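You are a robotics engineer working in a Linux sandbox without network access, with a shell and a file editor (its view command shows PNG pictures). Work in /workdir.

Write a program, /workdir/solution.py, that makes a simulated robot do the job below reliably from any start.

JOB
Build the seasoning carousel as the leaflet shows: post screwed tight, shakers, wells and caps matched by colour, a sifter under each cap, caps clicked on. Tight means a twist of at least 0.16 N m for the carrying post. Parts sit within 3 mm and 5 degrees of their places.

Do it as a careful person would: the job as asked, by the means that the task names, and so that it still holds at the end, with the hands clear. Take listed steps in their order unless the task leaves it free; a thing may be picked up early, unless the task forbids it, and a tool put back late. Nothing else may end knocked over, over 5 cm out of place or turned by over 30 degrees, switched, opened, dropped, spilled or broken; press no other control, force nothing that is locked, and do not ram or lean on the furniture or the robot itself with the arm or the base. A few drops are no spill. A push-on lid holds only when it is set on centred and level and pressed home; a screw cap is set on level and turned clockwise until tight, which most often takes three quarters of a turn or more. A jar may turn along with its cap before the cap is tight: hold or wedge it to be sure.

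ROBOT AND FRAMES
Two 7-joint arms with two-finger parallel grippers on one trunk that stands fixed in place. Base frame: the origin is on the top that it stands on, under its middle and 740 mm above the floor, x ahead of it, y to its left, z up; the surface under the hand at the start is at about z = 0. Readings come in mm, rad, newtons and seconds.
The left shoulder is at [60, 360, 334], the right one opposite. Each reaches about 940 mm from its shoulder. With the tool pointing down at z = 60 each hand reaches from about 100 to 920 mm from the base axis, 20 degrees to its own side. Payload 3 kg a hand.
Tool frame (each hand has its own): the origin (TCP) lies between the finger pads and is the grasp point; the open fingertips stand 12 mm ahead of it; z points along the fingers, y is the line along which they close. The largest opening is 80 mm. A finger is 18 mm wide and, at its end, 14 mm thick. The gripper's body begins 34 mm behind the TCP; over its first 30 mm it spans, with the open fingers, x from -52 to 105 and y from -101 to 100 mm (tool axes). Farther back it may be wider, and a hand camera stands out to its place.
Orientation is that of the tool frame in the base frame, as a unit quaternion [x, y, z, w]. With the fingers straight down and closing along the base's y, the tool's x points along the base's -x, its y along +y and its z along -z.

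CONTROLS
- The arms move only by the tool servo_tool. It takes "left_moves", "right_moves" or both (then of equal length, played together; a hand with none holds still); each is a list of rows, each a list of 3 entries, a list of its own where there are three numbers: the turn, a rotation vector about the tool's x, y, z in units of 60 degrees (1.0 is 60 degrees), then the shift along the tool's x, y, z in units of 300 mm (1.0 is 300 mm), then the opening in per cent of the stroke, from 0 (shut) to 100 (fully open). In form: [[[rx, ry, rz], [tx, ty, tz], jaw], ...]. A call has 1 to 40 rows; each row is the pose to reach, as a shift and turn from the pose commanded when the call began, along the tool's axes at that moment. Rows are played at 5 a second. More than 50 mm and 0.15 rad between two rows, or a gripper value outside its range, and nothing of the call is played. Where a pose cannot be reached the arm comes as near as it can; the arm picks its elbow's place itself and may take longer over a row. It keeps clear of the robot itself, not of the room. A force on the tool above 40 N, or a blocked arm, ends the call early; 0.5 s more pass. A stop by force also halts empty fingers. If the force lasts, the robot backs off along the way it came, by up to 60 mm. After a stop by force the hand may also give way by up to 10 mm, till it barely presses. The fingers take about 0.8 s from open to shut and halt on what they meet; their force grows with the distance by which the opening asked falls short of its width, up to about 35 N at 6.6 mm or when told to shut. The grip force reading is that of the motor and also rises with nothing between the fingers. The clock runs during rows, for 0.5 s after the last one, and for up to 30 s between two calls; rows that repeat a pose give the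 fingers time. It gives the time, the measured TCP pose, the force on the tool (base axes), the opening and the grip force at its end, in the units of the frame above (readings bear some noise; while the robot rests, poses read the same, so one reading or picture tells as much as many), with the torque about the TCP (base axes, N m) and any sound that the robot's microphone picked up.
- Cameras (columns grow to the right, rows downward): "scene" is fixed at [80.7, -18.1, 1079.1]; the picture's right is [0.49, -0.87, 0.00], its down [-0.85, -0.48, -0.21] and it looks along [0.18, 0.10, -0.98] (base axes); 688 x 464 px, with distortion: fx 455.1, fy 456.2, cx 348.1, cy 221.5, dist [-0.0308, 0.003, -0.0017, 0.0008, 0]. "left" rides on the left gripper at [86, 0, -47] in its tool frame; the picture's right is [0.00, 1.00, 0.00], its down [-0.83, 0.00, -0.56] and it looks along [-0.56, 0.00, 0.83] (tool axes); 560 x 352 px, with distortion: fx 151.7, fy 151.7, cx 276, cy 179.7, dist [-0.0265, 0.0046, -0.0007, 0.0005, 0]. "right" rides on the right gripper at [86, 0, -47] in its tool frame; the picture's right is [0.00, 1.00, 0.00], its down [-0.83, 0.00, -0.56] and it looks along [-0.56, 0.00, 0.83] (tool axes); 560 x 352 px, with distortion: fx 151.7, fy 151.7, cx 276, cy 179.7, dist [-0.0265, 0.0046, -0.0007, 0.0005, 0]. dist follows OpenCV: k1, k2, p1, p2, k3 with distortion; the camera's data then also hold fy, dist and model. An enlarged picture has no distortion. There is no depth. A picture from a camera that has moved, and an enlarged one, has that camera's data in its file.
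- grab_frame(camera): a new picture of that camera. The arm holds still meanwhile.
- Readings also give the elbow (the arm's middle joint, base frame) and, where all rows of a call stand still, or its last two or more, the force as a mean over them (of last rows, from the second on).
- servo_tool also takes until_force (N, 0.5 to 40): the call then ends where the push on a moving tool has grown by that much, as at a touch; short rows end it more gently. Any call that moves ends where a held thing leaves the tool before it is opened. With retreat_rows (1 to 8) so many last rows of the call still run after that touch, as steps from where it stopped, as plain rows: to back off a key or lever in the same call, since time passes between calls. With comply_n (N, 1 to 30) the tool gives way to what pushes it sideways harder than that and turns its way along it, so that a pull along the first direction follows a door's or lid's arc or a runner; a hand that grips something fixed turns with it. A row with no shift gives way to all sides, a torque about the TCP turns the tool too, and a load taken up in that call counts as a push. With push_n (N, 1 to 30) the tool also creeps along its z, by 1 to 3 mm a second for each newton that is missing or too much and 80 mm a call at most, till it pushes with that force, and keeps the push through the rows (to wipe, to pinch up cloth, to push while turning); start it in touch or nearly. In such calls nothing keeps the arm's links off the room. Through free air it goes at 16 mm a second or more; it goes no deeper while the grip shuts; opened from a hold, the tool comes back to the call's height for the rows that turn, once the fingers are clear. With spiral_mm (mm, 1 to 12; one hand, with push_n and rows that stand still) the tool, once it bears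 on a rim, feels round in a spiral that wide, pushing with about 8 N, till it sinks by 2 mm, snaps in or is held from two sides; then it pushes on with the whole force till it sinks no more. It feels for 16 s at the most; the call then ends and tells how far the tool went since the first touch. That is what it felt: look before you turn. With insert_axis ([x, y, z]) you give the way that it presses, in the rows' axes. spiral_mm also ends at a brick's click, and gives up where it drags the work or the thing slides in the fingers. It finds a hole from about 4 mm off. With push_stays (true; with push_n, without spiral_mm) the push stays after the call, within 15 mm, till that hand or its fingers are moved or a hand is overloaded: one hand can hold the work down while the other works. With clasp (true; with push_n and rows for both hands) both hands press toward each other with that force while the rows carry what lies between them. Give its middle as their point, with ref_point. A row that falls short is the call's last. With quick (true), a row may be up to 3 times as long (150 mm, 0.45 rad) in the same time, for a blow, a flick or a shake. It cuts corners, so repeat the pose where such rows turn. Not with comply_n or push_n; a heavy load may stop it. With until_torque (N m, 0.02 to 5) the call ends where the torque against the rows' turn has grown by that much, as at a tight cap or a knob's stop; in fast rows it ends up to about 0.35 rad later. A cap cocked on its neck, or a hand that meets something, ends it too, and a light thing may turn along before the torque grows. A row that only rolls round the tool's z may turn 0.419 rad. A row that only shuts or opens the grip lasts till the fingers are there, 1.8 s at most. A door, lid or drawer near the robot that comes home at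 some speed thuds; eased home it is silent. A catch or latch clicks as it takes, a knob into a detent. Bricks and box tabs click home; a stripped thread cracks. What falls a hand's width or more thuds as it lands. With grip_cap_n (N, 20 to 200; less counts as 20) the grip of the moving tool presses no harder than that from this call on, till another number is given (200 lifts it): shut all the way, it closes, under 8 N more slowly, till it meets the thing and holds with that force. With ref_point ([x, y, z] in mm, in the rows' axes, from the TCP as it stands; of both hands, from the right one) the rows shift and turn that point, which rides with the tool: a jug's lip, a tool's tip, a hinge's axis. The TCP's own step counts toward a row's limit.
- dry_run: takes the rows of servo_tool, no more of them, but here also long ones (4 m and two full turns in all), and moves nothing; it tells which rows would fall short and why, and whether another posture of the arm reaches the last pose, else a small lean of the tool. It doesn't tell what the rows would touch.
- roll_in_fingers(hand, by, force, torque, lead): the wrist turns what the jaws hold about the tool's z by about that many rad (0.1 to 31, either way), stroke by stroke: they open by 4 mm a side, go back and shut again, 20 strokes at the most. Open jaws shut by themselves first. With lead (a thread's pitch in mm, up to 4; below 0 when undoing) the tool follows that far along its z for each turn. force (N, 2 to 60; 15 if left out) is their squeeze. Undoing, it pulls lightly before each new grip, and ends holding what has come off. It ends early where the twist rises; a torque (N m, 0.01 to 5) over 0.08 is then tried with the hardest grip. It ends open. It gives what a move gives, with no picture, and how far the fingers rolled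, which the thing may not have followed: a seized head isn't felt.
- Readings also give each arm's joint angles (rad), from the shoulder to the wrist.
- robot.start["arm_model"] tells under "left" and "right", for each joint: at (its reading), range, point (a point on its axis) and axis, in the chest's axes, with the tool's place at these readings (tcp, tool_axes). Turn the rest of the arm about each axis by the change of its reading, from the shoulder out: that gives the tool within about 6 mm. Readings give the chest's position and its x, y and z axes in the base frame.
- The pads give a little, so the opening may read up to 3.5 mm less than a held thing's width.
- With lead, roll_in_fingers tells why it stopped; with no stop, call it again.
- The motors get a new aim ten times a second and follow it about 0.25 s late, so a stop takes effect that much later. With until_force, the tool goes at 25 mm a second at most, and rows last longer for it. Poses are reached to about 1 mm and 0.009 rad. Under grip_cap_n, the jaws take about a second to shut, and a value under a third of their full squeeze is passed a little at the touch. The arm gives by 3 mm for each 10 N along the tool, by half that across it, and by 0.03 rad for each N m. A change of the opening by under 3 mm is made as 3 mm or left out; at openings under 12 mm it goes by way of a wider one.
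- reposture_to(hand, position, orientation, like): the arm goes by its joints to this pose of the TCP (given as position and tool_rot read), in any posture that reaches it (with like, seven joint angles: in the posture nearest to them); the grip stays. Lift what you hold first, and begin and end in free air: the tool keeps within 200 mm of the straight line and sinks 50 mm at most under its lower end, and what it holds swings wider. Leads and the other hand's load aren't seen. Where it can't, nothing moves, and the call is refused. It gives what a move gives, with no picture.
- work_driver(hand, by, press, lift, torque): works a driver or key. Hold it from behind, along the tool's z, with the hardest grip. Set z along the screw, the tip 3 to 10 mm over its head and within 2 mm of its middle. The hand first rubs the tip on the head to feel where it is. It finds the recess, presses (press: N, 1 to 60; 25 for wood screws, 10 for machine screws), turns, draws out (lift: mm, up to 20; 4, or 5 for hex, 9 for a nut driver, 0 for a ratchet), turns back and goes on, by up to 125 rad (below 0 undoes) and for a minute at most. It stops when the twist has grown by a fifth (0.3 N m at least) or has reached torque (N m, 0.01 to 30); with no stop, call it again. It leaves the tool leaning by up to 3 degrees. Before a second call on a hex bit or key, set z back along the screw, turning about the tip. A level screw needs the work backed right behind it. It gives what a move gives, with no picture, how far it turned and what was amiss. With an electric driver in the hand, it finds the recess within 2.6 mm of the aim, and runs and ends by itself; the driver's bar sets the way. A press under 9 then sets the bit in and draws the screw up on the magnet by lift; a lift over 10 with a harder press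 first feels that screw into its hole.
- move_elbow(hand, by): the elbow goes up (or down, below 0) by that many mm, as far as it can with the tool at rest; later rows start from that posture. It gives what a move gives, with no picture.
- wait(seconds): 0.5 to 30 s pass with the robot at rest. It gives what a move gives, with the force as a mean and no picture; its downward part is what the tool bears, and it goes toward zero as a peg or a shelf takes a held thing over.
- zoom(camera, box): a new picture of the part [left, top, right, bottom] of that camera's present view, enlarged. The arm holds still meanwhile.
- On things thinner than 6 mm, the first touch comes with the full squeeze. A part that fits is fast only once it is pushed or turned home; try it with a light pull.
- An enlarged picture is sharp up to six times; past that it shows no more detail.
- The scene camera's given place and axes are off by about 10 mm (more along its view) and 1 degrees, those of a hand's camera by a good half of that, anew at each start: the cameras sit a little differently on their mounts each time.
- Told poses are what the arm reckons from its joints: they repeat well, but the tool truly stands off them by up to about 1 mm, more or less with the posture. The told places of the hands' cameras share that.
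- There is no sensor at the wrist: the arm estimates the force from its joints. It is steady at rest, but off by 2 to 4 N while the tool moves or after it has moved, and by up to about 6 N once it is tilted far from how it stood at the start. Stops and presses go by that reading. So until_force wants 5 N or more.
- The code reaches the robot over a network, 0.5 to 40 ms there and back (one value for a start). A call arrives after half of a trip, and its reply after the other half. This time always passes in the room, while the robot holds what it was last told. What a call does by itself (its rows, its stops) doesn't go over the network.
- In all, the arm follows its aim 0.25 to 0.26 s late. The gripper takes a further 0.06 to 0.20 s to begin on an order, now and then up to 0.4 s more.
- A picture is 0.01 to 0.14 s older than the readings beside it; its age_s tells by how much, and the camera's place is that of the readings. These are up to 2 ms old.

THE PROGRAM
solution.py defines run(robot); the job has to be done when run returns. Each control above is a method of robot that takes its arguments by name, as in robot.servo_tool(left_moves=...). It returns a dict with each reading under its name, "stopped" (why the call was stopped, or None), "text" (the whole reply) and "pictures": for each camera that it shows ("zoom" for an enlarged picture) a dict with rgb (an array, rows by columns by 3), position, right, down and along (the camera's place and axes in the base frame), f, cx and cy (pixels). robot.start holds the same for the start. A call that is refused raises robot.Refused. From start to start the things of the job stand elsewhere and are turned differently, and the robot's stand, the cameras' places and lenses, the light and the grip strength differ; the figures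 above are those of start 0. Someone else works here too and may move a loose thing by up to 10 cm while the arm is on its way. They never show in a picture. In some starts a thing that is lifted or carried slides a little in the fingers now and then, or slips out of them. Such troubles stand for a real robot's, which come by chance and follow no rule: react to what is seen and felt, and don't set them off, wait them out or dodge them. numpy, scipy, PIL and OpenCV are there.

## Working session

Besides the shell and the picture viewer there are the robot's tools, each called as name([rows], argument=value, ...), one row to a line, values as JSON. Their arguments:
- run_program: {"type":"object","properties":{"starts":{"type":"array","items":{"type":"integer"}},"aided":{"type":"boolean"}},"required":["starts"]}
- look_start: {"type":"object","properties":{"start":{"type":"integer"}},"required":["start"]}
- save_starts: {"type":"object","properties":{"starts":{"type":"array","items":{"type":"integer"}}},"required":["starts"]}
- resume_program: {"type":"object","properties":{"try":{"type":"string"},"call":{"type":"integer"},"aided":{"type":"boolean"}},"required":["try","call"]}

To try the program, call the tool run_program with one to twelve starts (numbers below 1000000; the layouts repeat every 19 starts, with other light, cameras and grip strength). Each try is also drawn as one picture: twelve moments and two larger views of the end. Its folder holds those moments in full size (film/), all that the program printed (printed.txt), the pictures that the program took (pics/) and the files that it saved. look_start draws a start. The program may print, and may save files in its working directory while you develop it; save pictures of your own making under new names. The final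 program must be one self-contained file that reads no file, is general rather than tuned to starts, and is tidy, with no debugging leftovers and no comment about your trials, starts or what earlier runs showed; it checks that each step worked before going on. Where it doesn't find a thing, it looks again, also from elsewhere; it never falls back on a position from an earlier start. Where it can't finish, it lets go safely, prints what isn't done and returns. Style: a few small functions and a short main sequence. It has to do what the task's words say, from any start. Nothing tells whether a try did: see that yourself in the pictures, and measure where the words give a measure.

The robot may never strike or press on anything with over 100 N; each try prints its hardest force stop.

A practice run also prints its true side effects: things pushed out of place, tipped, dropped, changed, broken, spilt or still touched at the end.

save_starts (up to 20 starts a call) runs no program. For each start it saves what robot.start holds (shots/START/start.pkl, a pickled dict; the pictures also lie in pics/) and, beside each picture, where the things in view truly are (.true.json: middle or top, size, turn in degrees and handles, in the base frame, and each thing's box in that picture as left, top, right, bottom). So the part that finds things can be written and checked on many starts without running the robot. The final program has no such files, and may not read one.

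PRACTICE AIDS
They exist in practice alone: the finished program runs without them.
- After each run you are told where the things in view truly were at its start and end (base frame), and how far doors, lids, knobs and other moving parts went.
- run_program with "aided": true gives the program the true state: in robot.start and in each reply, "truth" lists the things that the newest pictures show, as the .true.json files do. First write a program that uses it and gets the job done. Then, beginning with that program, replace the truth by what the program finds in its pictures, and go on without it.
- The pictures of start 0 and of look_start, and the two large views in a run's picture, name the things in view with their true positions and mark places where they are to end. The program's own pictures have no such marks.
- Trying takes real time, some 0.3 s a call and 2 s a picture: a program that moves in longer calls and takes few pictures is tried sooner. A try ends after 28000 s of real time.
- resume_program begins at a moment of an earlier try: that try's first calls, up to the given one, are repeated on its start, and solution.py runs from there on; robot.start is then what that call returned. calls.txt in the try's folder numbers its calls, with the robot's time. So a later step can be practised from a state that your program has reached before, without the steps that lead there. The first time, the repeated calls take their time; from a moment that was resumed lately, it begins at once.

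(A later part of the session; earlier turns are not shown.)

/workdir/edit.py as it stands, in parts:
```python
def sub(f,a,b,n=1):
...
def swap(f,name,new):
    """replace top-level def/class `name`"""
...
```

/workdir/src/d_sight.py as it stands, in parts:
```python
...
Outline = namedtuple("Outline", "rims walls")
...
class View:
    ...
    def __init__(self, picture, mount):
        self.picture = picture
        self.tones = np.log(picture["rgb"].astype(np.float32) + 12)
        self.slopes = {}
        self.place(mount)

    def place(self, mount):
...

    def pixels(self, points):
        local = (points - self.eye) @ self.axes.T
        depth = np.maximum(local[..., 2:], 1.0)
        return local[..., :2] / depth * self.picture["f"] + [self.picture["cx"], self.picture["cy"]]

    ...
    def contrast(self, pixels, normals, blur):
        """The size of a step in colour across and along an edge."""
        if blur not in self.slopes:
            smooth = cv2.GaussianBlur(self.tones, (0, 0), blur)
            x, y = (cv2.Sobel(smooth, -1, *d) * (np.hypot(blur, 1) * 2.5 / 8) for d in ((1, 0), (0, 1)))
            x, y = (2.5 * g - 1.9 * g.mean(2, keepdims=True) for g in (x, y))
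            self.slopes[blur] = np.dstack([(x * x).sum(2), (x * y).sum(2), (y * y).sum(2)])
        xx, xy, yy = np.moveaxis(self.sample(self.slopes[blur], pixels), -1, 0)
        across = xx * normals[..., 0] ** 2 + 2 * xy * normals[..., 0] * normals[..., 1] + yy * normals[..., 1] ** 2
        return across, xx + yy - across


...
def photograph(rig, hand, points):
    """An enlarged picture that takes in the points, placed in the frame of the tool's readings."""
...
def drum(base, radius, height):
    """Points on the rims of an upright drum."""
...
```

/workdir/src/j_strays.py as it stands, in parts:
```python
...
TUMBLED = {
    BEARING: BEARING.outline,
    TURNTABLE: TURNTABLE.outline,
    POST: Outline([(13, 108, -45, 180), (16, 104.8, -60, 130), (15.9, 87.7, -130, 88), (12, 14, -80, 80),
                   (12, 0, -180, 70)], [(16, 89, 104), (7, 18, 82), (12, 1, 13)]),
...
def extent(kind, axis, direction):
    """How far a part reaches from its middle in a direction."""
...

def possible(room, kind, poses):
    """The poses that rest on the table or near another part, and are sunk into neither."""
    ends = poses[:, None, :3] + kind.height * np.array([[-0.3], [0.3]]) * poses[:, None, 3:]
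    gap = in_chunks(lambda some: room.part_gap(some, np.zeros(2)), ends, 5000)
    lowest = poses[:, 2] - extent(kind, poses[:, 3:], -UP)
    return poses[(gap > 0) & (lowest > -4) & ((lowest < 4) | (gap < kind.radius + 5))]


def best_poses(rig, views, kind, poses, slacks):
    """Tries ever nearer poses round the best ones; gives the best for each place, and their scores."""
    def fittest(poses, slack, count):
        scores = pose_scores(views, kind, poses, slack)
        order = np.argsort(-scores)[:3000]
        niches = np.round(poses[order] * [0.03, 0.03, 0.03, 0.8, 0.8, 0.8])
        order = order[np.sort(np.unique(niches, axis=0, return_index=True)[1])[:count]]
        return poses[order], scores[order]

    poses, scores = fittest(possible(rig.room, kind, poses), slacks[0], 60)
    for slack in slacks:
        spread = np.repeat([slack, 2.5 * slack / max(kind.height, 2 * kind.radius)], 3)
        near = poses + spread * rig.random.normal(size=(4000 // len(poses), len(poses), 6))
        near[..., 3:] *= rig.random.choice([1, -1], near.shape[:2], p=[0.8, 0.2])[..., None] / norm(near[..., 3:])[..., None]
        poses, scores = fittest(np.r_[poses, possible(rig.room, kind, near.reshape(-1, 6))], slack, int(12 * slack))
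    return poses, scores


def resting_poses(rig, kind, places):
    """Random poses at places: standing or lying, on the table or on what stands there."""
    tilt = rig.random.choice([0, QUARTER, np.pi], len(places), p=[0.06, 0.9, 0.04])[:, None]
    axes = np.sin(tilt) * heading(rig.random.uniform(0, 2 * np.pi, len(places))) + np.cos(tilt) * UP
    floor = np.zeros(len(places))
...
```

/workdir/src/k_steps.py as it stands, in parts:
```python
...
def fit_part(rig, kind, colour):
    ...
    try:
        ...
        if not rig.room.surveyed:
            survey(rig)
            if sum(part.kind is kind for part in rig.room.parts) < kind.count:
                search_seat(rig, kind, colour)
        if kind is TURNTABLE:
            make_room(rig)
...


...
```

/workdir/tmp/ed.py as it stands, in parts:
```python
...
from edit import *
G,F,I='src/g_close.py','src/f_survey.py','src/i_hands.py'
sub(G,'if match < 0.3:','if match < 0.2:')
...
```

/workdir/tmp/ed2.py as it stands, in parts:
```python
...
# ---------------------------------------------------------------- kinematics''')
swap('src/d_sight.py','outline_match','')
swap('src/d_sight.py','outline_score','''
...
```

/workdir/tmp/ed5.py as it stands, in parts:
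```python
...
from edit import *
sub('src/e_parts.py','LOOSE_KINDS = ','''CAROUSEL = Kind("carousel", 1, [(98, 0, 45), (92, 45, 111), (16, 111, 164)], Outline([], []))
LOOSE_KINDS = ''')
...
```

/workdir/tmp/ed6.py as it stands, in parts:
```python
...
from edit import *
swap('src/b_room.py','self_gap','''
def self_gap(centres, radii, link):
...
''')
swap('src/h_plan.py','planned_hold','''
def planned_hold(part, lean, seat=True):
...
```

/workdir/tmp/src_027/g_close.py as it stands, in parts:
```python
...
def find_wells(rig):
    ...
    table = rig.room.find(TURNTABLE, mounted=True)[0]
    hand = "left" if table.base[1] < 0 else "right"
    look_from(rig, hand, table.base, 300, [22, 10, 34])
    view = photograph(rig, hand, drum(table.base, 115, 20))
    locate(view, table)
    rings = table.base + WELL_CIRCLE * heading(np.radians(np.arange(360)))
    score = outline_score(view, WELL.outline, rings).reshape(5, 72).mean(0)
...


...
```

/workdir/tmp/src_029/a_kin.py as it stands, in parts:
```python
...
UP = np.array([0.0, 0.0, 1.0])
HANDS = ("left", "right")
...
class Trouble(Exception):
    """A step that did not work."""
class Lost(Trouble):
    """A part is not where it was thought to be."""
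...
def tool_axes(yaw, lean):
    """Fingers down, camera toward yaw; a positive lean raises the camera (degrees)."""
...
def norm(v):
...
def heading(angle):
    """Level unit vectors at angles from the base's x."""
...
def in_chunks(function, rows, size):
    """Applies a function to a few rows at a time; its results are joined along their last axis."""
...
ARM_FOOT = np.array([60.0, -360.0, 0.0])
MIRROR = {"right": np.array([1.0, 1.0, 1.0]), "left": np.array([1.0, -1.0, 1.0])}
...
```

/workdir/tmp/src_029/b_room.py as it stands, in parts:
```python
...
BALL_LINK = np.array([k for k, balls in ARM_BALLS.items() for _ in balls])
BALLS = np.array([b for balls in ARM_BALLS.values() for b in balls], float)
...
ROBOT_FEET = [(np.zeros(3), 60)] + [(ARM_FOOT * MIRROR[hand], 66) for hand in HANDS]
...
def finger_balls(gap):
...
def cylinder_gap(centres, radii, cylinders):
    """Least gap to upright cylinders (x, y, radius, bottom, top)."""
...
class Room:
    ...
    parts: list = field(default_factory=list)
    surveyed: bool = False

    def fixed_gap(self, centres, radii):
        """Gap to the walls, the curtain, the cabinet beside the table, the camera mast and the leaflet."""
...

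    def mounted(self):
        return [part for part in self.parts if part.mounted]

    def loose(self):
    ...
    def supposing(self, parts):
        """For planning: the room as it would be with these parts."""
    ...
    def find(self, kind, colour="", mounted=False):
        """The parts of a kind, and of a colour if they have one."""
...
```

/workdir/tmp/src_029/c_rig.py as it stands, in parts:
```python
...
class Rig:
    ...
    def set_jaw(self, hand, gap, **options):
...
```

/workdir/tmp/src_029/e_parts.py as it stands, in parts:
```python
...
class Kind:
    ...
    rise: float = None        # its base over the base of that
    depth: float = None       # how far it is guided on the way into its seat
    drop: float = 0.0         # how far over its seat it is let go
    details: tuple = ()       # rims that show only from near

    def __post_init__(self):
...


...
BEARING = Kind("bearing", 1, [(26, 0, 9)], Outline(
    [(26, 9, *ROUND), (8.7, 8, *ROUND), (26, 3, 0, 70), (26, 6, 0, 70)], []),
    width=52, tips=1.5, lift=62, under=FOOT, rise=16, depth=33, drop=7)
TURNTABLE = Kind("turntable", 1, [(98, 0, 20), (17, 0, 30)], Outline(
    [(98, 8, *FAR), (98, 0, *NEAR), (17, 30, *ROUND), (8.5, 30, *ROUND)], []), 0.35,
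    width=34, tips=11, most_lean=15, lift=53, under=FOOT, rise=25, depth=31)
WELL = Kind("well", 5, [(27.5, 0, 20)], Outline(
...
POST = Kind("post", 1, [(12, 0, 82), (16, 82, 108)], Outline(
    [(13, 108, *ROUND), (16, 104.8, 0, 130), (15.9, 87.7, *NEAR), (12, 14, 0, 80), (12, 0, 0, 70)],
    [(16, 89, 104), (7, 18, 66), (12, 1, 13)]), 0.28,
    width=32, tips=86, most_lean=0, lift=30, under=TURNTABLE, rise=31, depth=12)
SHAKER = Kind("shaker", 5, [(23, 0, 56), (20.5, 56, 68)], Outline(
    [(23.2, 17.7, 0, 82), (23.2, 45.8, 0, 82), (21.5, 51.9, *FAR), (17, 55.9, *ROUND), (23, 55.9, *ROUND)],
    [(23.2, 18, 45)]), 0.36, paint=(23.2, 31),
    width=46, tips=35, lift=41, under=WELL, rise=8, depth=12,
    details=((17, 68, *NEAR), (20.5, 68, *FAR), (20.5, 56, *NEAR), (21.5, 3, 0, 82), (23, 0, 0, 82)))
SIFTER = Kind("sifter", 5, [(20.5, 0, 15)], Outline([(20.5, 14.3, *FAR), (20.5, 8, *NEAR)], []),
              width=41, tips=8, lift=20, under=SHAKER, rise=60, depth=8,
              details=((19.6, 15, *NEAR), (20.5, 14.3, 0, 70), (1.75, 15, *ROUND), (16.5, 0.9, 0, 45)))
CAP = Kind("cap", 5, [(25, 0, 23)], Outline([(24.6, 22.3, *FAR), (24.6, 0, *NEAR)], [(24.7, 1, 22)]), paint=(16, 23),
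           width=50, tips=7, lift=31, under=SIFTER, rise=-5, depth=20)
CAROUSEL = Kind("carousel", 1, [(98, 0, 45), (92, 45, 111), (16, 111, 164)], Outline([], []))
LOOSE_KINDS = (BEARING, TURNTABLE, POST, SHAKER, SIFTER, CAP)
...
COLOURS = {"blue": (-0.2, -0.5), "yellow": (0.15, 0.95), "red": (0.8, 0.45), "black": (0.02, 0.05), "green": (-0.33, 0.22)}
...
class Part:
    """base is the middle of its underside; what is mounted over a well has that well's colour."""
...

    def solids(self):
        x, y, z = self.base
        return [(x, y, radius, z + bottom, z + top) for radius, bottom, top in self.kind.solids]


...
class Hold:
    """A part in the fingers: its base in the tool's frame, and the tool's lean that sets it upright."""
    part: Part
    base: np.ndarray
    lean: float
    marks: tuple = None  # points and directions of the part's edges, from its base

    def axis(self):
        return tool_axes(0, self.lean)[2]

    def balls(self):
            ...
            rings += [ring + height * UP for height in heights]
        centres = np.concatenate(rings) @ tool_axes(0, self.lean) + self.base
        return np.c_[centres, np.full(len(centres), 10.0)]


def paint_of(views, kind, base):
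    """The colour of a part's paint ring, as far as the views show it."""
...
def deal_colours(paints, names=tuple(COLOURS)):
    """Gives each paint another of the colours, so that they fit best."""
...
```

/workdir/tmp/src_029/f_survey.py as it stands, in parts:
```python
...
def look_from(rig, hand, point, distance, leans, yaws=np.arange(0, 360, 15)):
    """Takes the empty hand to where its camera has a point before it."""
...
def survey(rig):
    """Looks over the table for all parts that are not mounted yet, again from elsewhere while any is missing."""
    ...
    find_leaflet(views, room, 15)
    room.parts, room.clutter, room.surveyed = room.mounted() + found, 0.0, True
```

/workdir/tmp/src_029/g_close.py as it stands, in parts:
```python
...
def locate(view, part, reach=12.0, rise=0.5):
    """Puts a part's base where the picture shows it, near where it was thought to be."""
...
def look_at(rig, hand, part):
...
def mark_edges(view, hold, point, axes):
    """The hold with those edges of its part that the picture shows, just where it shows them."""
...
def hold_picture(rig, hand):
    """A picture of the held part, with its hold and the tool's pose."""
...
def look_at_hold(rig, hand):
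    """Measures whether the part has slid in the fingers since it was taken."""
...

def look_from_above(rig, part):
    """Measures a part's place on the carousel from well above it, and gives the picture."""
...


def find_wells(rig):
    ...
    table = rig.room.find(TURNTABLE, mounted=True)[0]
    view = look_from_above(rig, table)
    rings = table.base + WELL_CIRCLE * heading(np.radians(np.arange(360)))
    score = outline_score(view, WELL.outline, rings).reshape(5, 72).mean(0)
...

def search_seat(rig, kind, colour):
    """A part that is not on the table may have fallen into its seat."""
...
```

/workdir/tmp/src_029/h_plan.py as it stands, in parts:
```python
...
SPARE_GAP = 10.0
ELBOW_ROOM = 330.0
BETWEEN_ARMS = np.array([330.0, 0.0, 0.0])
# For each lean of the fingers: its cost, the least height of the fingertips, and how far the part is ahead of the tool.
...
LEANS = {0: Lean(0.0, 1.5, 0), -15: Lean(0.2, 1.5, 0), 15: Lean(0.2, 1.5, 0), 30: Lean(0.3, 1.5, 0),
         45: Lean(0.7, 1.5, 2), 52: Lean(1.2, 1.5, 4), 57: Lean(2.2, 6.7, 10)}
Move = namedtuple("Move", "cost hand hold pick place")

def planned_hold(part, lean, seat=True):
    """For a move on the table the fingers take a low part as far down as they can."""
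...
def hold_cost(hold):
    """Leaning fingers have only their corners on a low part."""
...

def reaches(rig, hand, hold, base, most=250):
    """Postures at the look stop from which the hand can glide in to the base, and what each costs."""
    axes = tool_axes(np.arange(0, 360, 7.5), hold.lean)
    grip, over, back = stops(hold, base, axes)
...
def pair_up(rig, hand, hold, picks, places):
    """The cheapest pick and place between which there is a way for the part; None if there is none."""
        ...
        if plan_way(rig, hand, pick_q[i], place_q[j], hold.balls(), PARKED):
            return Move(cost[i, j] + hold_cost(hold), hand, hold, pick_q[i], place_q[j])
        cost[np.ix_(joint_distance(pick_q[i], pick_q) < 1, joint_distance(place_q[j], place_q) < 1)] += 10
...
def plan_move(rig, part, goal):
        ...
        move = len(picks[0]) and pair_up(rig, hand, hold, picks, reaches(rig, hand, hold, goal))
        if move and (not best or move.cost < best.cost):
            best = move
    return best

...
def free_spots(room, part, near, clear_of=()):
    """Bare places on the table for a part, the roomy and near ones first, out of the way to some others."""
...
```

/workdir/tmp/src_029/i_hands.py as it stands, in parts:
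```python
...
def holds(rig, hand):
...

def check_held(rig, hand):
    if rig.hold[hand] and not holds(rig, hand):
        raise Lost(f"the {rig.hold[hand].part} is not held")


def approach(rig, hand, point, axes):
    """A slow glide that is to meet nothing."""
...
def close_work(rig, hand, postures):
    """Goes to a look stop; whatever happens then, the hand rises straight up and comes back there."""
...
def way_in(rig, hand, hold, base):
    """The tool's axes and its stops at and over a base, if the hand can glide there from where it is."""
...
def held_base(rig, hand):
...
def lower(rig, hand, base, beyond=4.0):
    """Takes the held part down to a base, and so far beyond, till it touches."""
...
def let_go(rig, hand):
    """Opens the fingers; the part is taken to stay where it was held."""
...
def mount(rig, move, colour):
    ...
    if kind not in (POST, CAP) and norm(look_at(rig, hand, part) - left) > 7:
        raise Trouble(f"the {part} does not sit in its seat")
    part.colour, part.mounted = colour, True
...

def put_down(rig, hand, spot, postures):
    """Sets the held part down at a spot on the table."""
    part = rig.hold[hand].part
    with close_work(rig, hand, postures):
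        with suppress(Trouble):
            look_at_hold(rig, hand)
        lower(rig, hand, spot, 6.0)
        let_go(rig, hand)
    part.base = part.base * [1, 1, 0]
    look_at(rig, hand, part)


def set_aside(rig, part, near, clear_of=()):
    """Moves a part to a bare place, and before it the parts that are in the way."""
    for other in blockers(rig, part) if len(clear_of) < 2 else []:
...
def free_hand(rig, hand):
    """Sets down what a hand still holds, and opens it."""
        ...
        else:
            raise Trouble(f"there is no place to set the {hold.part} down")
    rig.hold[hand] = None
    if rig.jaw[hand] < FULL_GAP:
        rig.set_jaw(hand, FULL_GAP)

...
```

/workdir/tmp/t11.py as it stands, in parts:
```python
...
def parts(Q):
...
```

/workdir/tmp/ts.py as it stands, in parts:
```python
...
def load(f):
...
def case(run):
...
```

```bash
cd /workdir && python - <<'P'
from edit import sub, swap
f='src/d_sight.py'
sub(f,'''        self.slopes = {}
        self.place(mount)
''','''        self.cover([])
        self.place(mount)
''')
sub(f,'''    def pixels(self, points):
''','''    def cover(self, things):
        """From now on no edges are seen where these things (clouds of points) are."""
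        self.slopes, self.bare = {}, np.ones(self.tones.shape[:2] + (1,), np.uint8)
        for points in things:
            if ((points - self.eye) @ self.axes[2]).min() > 30:
                cv2.fillConvexPoly(self.bare, cv2.convexHull(self.pixels(points).round().astype(np.int32)), 0)

    def pixels(self, points):
''')
sub(f,"(y * y).sum(2)])\n","(y * y).sum(2)]) * self.bare\n")
f='src/b_room.py'
sub(f,'''    surveyed: bool = False
''','''    surveyed: bool = False
    shaken: bool = False  # a part has fallen, so not all need stand upright
''')
sub(f,'''    def mounted(self):
''','''    def missing(self, kind):
        return kind.count - sum(part.kind is kind for part in self.parts)

    def mounted(self):
''')
f='src/e_parts.py'
sub(f,'''    details: tuple = ()       # rims that show only from near
''','''    settles: float = 0.0      # the tilt from which it falls back upright (degrees)
    details: tuple = ()       # rims that show only from near
''')
sub(f,"depth=33, drop=7)","drop=7, settles=50)")
sub(f,"rise=25, depth=31)","rise=25, settles=10)")
sub(f,"rise=31, depth=12)","rise=31)")
sub(f,"rise=8, depth=12,","rise=8, settles=10,")
sub(f,"rise=60, depth=8,","rise=60, settles=76,")
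sub(f,"rise=-5, depth=20)","rise=-5, settles=36)")
sub(f,'''    depth: float = None       # how far it is guided on the way into its seat
''','')
sub(f,'''    """A part in the fingers: its base in the tool's frame, and the tool's lean that sets it upright."""
    part: Part
    base: np.ndarray
    lean: float
''','''    """A part in the fingers: its base in the tool's frame, the tool's lean, and the part's tilt at that lean."""
    part: Part
    base: np.ndarray
    lean: float
    tilt: float = 0.0
''')
sub(f,"return tool_axes(0, self.lean)[2]","return tool_axes(0, self.lean + self.tilt)[2]")
sub(f,"np.concatenate(rings) @ tool_axes(0, self.lean) + self.base","np.concatenate(rings) @ tool_axes(0, self.lean + self.tilt) + self.base")
sub(f,'''    def solids(self):
''','''    def middle(self):
        return self.base + self.kind.height / 2 * UP

    def solids(self):
''')
f='src/f_survey.py'
sub(f,'''    room.parts, room.clutter, room.surveyed = room.mounted() + found, 0.0, True
''','''    room.parts, room.clutter, room.surveyed = room.mounted() + found, 0.0, True
    return views
''')
f='src/g_close.py'
swap(f,'search_seat','')
swap(f,'look_from_above','')
sub(f,'''    view = look_from_above(rig, table)
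''','''    hand = "left" if table.base[1] < 0 else "right"
    look_from(rig, hand, table.base, 300, [22, 10, 34])
    view = photograph(rig, hand, drum(table.base, TURNTABLE.radius + 20, TURNTABLE.height))
    locate(view, table)
''')
f='src/h_plan.py'
swap(f,'planned_hold','''
def tip_depth(lean):
    """How far the lowest corner of leaning fingers lies under the tool's point."""
    return 12 * np.cos(np.radians(lean)) + 9 * abs(np.sin(np.radians(lean)))


def planned_hold(part, lean, seat=True):
    """For a move on the table the fingers take a low part as far down as they can."""
    tips = part.kind.tips if seat or part.kind.height > 25 else LEANS[lean].tips
    return Hold(part, np.array([LEANS[lean].ahead, 0, -tips - tip_depth(lean)]) @ tool_axes(0, lean), lean)
''')
sub(f,"def reaches(rig, hand, hold, base, most=250):","def reaches(rig, hand, hold, base, yaws=ALL_YAWS, most=250):")
sub(f,"tool_axes(np.arange(0, 360, 7.5), hold.lean)","tool_axes(yaws, hold.lean)")
sub(f,"BETWEEN_ARMS = ","ALL_YAWS = np.arange(0, 360, 7.5)\nBETWEEN_ARMS = ")
sub(f,"Move(cost[i, j] + hold_cost(hold), hand,","Move(cost[i, j], hand,")
sub(f,'''        if move and (not best or move.cost < best.cost):
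            best = move
''','''        if move and (not best or move.cost + hold_cost(hold) < best.cost):
            best = move._replace(cost=move.cost + hold_cost(hold))
''')
f='src/i_hands.py'
swap(f,'check_held','''
def check_held(rig, hand):
    if rig.hold[hand] and not holds(rig, hand):
        rig.room.shaken = True
        raise Lost(f"the {rig.hold[hand].part} is not held")
''')
swap(f,'pick','''
def hover(rig, hand, hold):
    """Brings the open fingers straight over a part; gives the tool's point and axes for the grip."""
    axes, grip, over = way_in(rig, hand, hold, hold.part.base)
    rig.jaw[hand] = hold.part.kind.width + SPARE_GAP
    if norm(over - rig.point(hand)) > 1.5:
        approach(rig, hand, over, axes)
    return grip, axes


def grasp(rig, hand, hold):
    approach(rig, hand, *hover(rig, hand, hold))
    rig.set_jaw(hand, 0)
    rig.hold[hand] = hold
    try:
        check_held(rig, hand)
        if not hold.tilt:
            rig.hold[hand] = mark_edges(*hold_picture(rig, hand))
    except Trouble:
        let_go(rig, hand)
        raise


def pick(rig, move):
    hand, part = move.hand, move.hold.part
    with close_work(rig, hand, [move.pick] * 2):
        look_at(rig, hand, part)
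        hover(rig, hand, move.hold)
        look_at(rig, hand, part)
        grasp(rig, hand, move.hold)
        rig.room.parts.remove(part)
    check_held(rig, hand)
''')
sub(f,'''        raise Trouble(f"the {part} does not sit in its seat")''','''        raise Lost(f"the {part} does not sit in its seat")''')
swap(f,'put_down','''
def put_down(rig, hand, spot, postures):
    """Sets the held part down at a spot on the table, or wherever it touches on the way down."""
    part = rig.hold[hand].part
    with close_work(rig, hand, postures):
        if rig.hold[hand].marks:
            with suppress(Trouble):
                look_at_hold(rig, hand)
        with suppress(Lost):
            lower(rig, hand, spot, 6.0)
        let_go(rig, hand)
    part.base = part.base * [1, 1, 0]
    look_at(rig, hand, part)
''')
sub(f,'''            raise Trouble(f"there is no place to set the {hold.part} down")
    rig.hold[hand] = None
''','''            raise Trouble(f"there is no place to set the {hold.part} down")
    elif rig.hold[hand]:
        rig.hold[hand], rig.room.shaken, rig.room.surveyed = None, True, False
''')

f='src/j_strays.py'
sub(f,"    BEARING: BEARING.outline,\n    TURNTABLE: TURNTABLE.outline,\n","    BEARING: Outline([(26, 9, 20, 160), (8.7, 8.5, 20, 160), (26, 3, 20, 70)], []),\n    TURNTABLE: TURNTABLE.outline,\n")
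swap(f,'possible','''
def possible(room, kind, poses):
    """The poses that rest on the table or by another part, and are sunk into nothing."""
    def gaps(points):
        return np.array([cylinder_gap(points, size, solids), room.fixed_gap(points, size)])

    solids, size = [solid for part in room.parts for solid in part.solids() if solid[2] > 10], np.zeros(1)
    solids += [(*place[:2], radius + 10, 0, 300) for place, radius in ROBOT_FEET]
    gap, fixed = in_chunks(gaps, poses[:, None, :3] + 7 * UP, 5000)
    lowest = poses[:, 2] - extent(kind, poses[:, 3:], -UP)
    resting = (lowest < 3) | (gap < np.hypot(kind.radius, kind.height / 2) + 7)
    return poses[(gap > 0) & (fixed > 0) & (lowest > -3) & resting]
''')
sub(f,'''    def fittest(poses, slack, count):
''','''    def fittest(poses, slack, count):
        poses = possible(rig.room, kind, poses)
        if not len(poses):
            raise Lost(f"no {kind.name} can lie there")
''')
sub(f,'''    poses, scores = fittest(possible(rig.room, kind, poses), slacks[0], 60)
''','''    known = [part for part in rig.room.parts if part.kind in (POST, SHAKER, SIFTER, CAP)]
    for view in views:
        view.cover([drum(part.base, part.kind.radius + 2, part.kind.height + 1) for part in known])
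    poses, scores = fittest(poses, slacks[0], 60)
''')
sub(f,"np.r_[poses, possible(rig.room, kind, near.reshape(-1, 6))]","np.r_[poses, near.reshape(-1, 6)]")
swap(f,'resting_poses','''
def search_table(rig, kind, views, count=200000):
    """The likeliest places of a part that stands or lies on the table or on another part."""
    room, random = rig.room, rig.random
    places, floor = random.uniform([40, room.right], [680, room.left], (count, 2)), np.zeros(count)
    for x, y, radius, _, top in (solid for part in room.parts for solid in part.solids()):
        floor = np.maximum(floor, top * ((norm(places - [x, y]) < radius + 5) & (random.random(count) < 0.7)))
    tilt = np.radians(random.choice([0, 25, 90, 180], (count, 1), p=[0.1, 0.15, 0.7, 0.05]))
    axes = np.sin(tilt) * heading(random.uniform(0, 2 * np.pi, count)) + np.cos(tilt) * UP
    poses = np.c_[places, floor + extent(kind, axes, -UP), axes]
    middles = []
    for pose, score in zip(*best_poses(rig, views, kind, poses, (4, 3, 2.5, 2, 1.5))):
        if score > 0.15 and all(norm(pose[:3] - other) > 30 for other in middles):
            middles.append(pose[:3])
    return middles[:3]


def measure_stray(rig, kind, near):
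    """The pose of a part near a point, from close views all round, and these views."""
    hand, views = min(HANDS, key=lambda hand: abs(norm(near - ARM_FOOT * MIRROR[hand]) - 450)), []
    for yaw in range(45, 360, 90):
        with suppress(Trouble):
            look_from(rig, hand, near, 240, [-10, 0], yaw + np.arange(-30, 31, 15))
            views.append(photograph(rig, hand, drum(near - 40 * UP, kind.radius + 60, 80)))
    poses = np.c_[rig.random.normal(near, 10, (30000, 3)), Rotation.random(30000, rig.random).apply(UP)]
    under = [part for part in rig.room.mounted() if part.colour and norm((part.base - near)[:2]) < 3]
    with rig.room.supposing([part for part in rig.room.parts if part not in under]):
        poses, scores = best_poses(rig, views, kind, poses, (3, 2.5, 2, 1.5, 1, 0.7, 0.5))
    if len(views) < 2 or scores[0] < 0.38:
        raise Lost(f"no {kind.name} lies there")
    return poses[0], views


def stray_holds(part, pose):
    """The (cost, hold, yaws) with which the fingers close across a part at a pose."""
    kind, middle, axis = part.kind, pose[:3], pose[3:]
    waist, lowest = min(kind.tips + 11, kind.height - 4), max(middle[2] - extent(kind, axis, -UP), 0)
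    free_yaws = ALL_YAWS[np.sin(np.radians(ALL_YAWS / 2)) * norm(axis[:2]) * max(waist, 14) < 1]
    for side, (lean, (cost, tips, ahead)) in itertools.product((0, 180), {-30: LEANS[45]._replace(ahead=0), **LEANS}.items()):
        yaw = np.degrees(np.arctan2(axis[1], axis[0])) + side
        axes, point = tool_axes(yaw, lean), part.base + waist * axis - ahead * heading(np.radians(yaw))
        point[2] = max(point[2], lowest + 1 + tips + tip_depth(lean))
        if extent(kind, axis, -axes[:, 2]) + (point - middle) @ axes[:, 2] < 32:
            upright = np.degrees(np.arctan2(axis @ axes[:, 0], -axis @ axes[:, 2]))
            yield cost, Hold(part, (part.base - point) @ axes, lean, upright - lean), yaw + free_yaws


def turned_holds(hold):
    """The (cost, hold, height of its base) to let a held part go: upright if possible, else on its side."""
    kind, upright = hold.part.kind, hold.lean + hold.tilt
    gripper = np.r_[BALLS[BALL_LINK == 8], finger_balls(kind.width)]
    for tilt in np.copysign([0, kind.settles / 2, kind.settles, 90, 180], upright):
        turned = replace(hold, lean=upright - tilt, tilt=tilt)
        axes = tool_axes(0, turned.lean)
        axis = axes @ hold.axis()
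        resting = extent(kind, axis, -UP) - kind.height / 2 * axis[2]
        drop = max(2.5 - ((gripper[:, :3] - hold.base) @ axes[2] - gripper[:, 3]).min() - resting, 0)
        if -60 < turned.lean < 95 and drop < 3 + kind.settles / 3:
            yield abs(tilt) / 45 + 3 * (abs(tilt) > kind.settles) + drop / 10, turned, resting + drop


def plan_turn(rig, part, pose):
    """A move that takes a fallen part to a bare place and turns it toward upright, and the hold and goal there."""
    spots, options = free_spots(rig.room, part, (pose[:3] * [1, 1, 0] + BETWEEN_ARMS) / 2)[:3], []
    for (cost, hold, yaws), hand in itertools.product(stray_holds(part, pose), HANDS):
        picks = reaches(rig, hand, hold, part.base, yaws)
        options += [(cost + more + picks[1].min(), hand, hold, picks, turned, height)
                    for more, turned, height in turned_holds(hold) if len(picks[1])]
    for (_, hand, hold, picks, turned, height), spot in itertools.product(sorted(options, key=lambda o: o[0]), spots):
        move = pair_up(rig, hand, hold, picks, reaches(rig, hand, turned, spot + height * UP))
        if move:
            return move, turned, spot + height * UP
    raise Trouble(f"the fallen {part} is out of reach")


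def turn_over(rig, part, pose):
    """Moves a fallen part and turns it toward upright; gives the point at which to look for it then."""
    move, turned, goal = plan_turn(rig, part, pose)
    hand = move.hand
    with close_work(rig, hand, [move.pick] * 2):
        grasp(rig, hand, move.hold)
    rig.hold[hand] = turned
    with close_work(rig, hand, [move.place] * 2):
        lower(rig, hand, goal, 1.5)
        middle = held_base(rig, hand) + part.kind.height / 2 * rig.axes(hand) @ turned.axis()
        let_go(rig, hand)
    free_hand(rig, hand)
    rig.room.parts.remove(part)
    return np.append(middle[:2], min(middle[2], max(part.kind.height / 2, 20)))


def open_seats(room, kind):
    """For each colour whose seat is ready for a part of a kind, that part as it would sit there."""
    return [Part(kind, under.base + kind.rise * UP, under.colour, True) for under in room.find(kind.under, mounted=True)
            if not room.find(kind, under.colour, mounted=True)]


def see_to(rig, kind, near):
    """Turns a fallen part till it stands on the table, unless it has fallen just into its seat."""
    room = rig.room
    for _ in range(5):
        pose, views = measure_stray(rig, kind, near)
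        part = Part(kind, pose[:3] - kind.height / 2 * pose[3:])
        if kind.paint:
            names = [name for name in COLOURS if not room.find(kind, name) + room.find(kind, name, mounted=True)]
            part.colour = deal_colours(paint_of(views, kind, part.base), names)[0]
        seats = [seat for seat in open_seats(room, kind) if kind not in (POST, CAP) and part.colour in ("", seat.colour)]
        for standing in seats + [replace(part, base=part.base * [1, 1, 0])]:
            if pose[5] > 0.995 and abs(part.base - standing.base)[2] < 2.5 and norm(part.base - standing.base) < 6:
                return room.parts.append(standing)
        near = turn_over(rig, part, pose)
    raise Trouble(f"the {part} does not stand up")


def recover(rig, kind, places):
    """Looks for a fallen part at one place after the other; tells whether it was found."""
    for near in places:
        with suppress(Lost):
            see_to(rig, kind, near)
            return True
    return False


def take_stock(rig, colour):
    """Surveys the table. After a fall, what stands at a new place is looked at closely; what is missing is searched for."""
    room, known = rig.room, rig.room.loose()
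    views = survey(rig)
    for part in room.loose() if room.shaken else []:
        if all(old.kind is not part.kind or norm(old.base - part.base) > 8 for old in known):
            room.parts.remove(part)
            recover(rig, part.kind, [part.middle()])
    for kind in LOOSE_KINDS:
        for _ in range(room.missing(kind)):
            seats = [seat.middle() for seat in open_seats(room, kind) if seat.colour == colour]
            recover(rig, kind, search_table(rig, kind, views) + seats)
''')
f='src/k_steps.py'
sub(f,'''            survey(rig)
            if sum(part.kind is kind for part in rig.room.parts) < kind.count:
                search_seat(rig, kind, colour)
''','''            take_stock(rig, colour)
        if rig.room.find(kind, colour, mounted=True):
            return
''')
P
cat > tmp/ts2.py <<'P'
exec(open('/workdir/tmp/ts.py').read())
_b=best_poses
def best_poses(*a):
    global R; R=_b(*a); return R
for run in sys.argv[1:]:
    d,rig,T=case(run); room=rig.room; views=[load(f) for f in sorted(glob.glob(d+'/ov/far*.view'))]; known=list(room.parts)
    known+=[Part(CAP,np.array(b,float)) for b in {'032':[(525,533,0)],'033':[(481,481,0),(178,-38,0)]}.get(run,[])]
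    for k,(kind,t) in enumerate(T):
        t0=time.time(); c=np.array(t['centre'])
        room.parts=known+[Part(o,np.array(u['centre'])-o.height/2*UP) for o,u in T if u is not t and u['tilt']<5]
        M=search_table(rig,kind,views); S=[R[1][np.argmin(norm(R[0][:,:3]-m))] for m in M]
        print(run,k,kind.name,t['tilt'],len(views),'%.0fs'%(time.time()-t0),' '.join('%s%.2f(%d,%d,%d)'%('*'*int(norm(p-c)<15),s,*p) for p,s in zip(M,S)),flush=True)
P
python tmp/ts2.py 032 > tmp/o1.txt & python tmp/ts2.py 033; wait; cat tmp/o1.txt
```

```text
033 0 cap 90 12 14s 0.94(352,-71,13) 0.93(324,-143,13) *0.82(499,-276,22)
033 1 sifter 0 12 17s *0.69(386,-403,13) 0.66(327,-145,13) 0.60(354,-70,13)
033 2 sifter 0 12 16s *0.70(507,-460,10) 0.66(327,-145,13) 0.55(433,-72,13)
033 3 sifter 0 12 17s *0.68(340,-193,21) 0.65(326,-145,13) 0.54(434,-73,13)
033 4 shaker 90 12 21s *0.38(245,-115,22) 0.17(497,-273,24) 0.17(328,-144,33)
033 5 shaker 0 12 19s *0.67(410,-195,52) 0.38(245,-115,22) 0.17(497,-273,25)
033 6 post 87 12 16s *0.31(423,234,15)
032 0 cap 169 12 15s *1.19(266,-12,16) 1.10(321,-52,13) 1.07(338,24,13)
032 1 post 87 12 25s *0.43(549,-163,14) 0.23(685,-415,54) 0.22(680,536,54)
032 2 bearing 20 12 15s *0.86(386,197,12) 0.67(341,22,13) 0.63(448,-42,13)
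```

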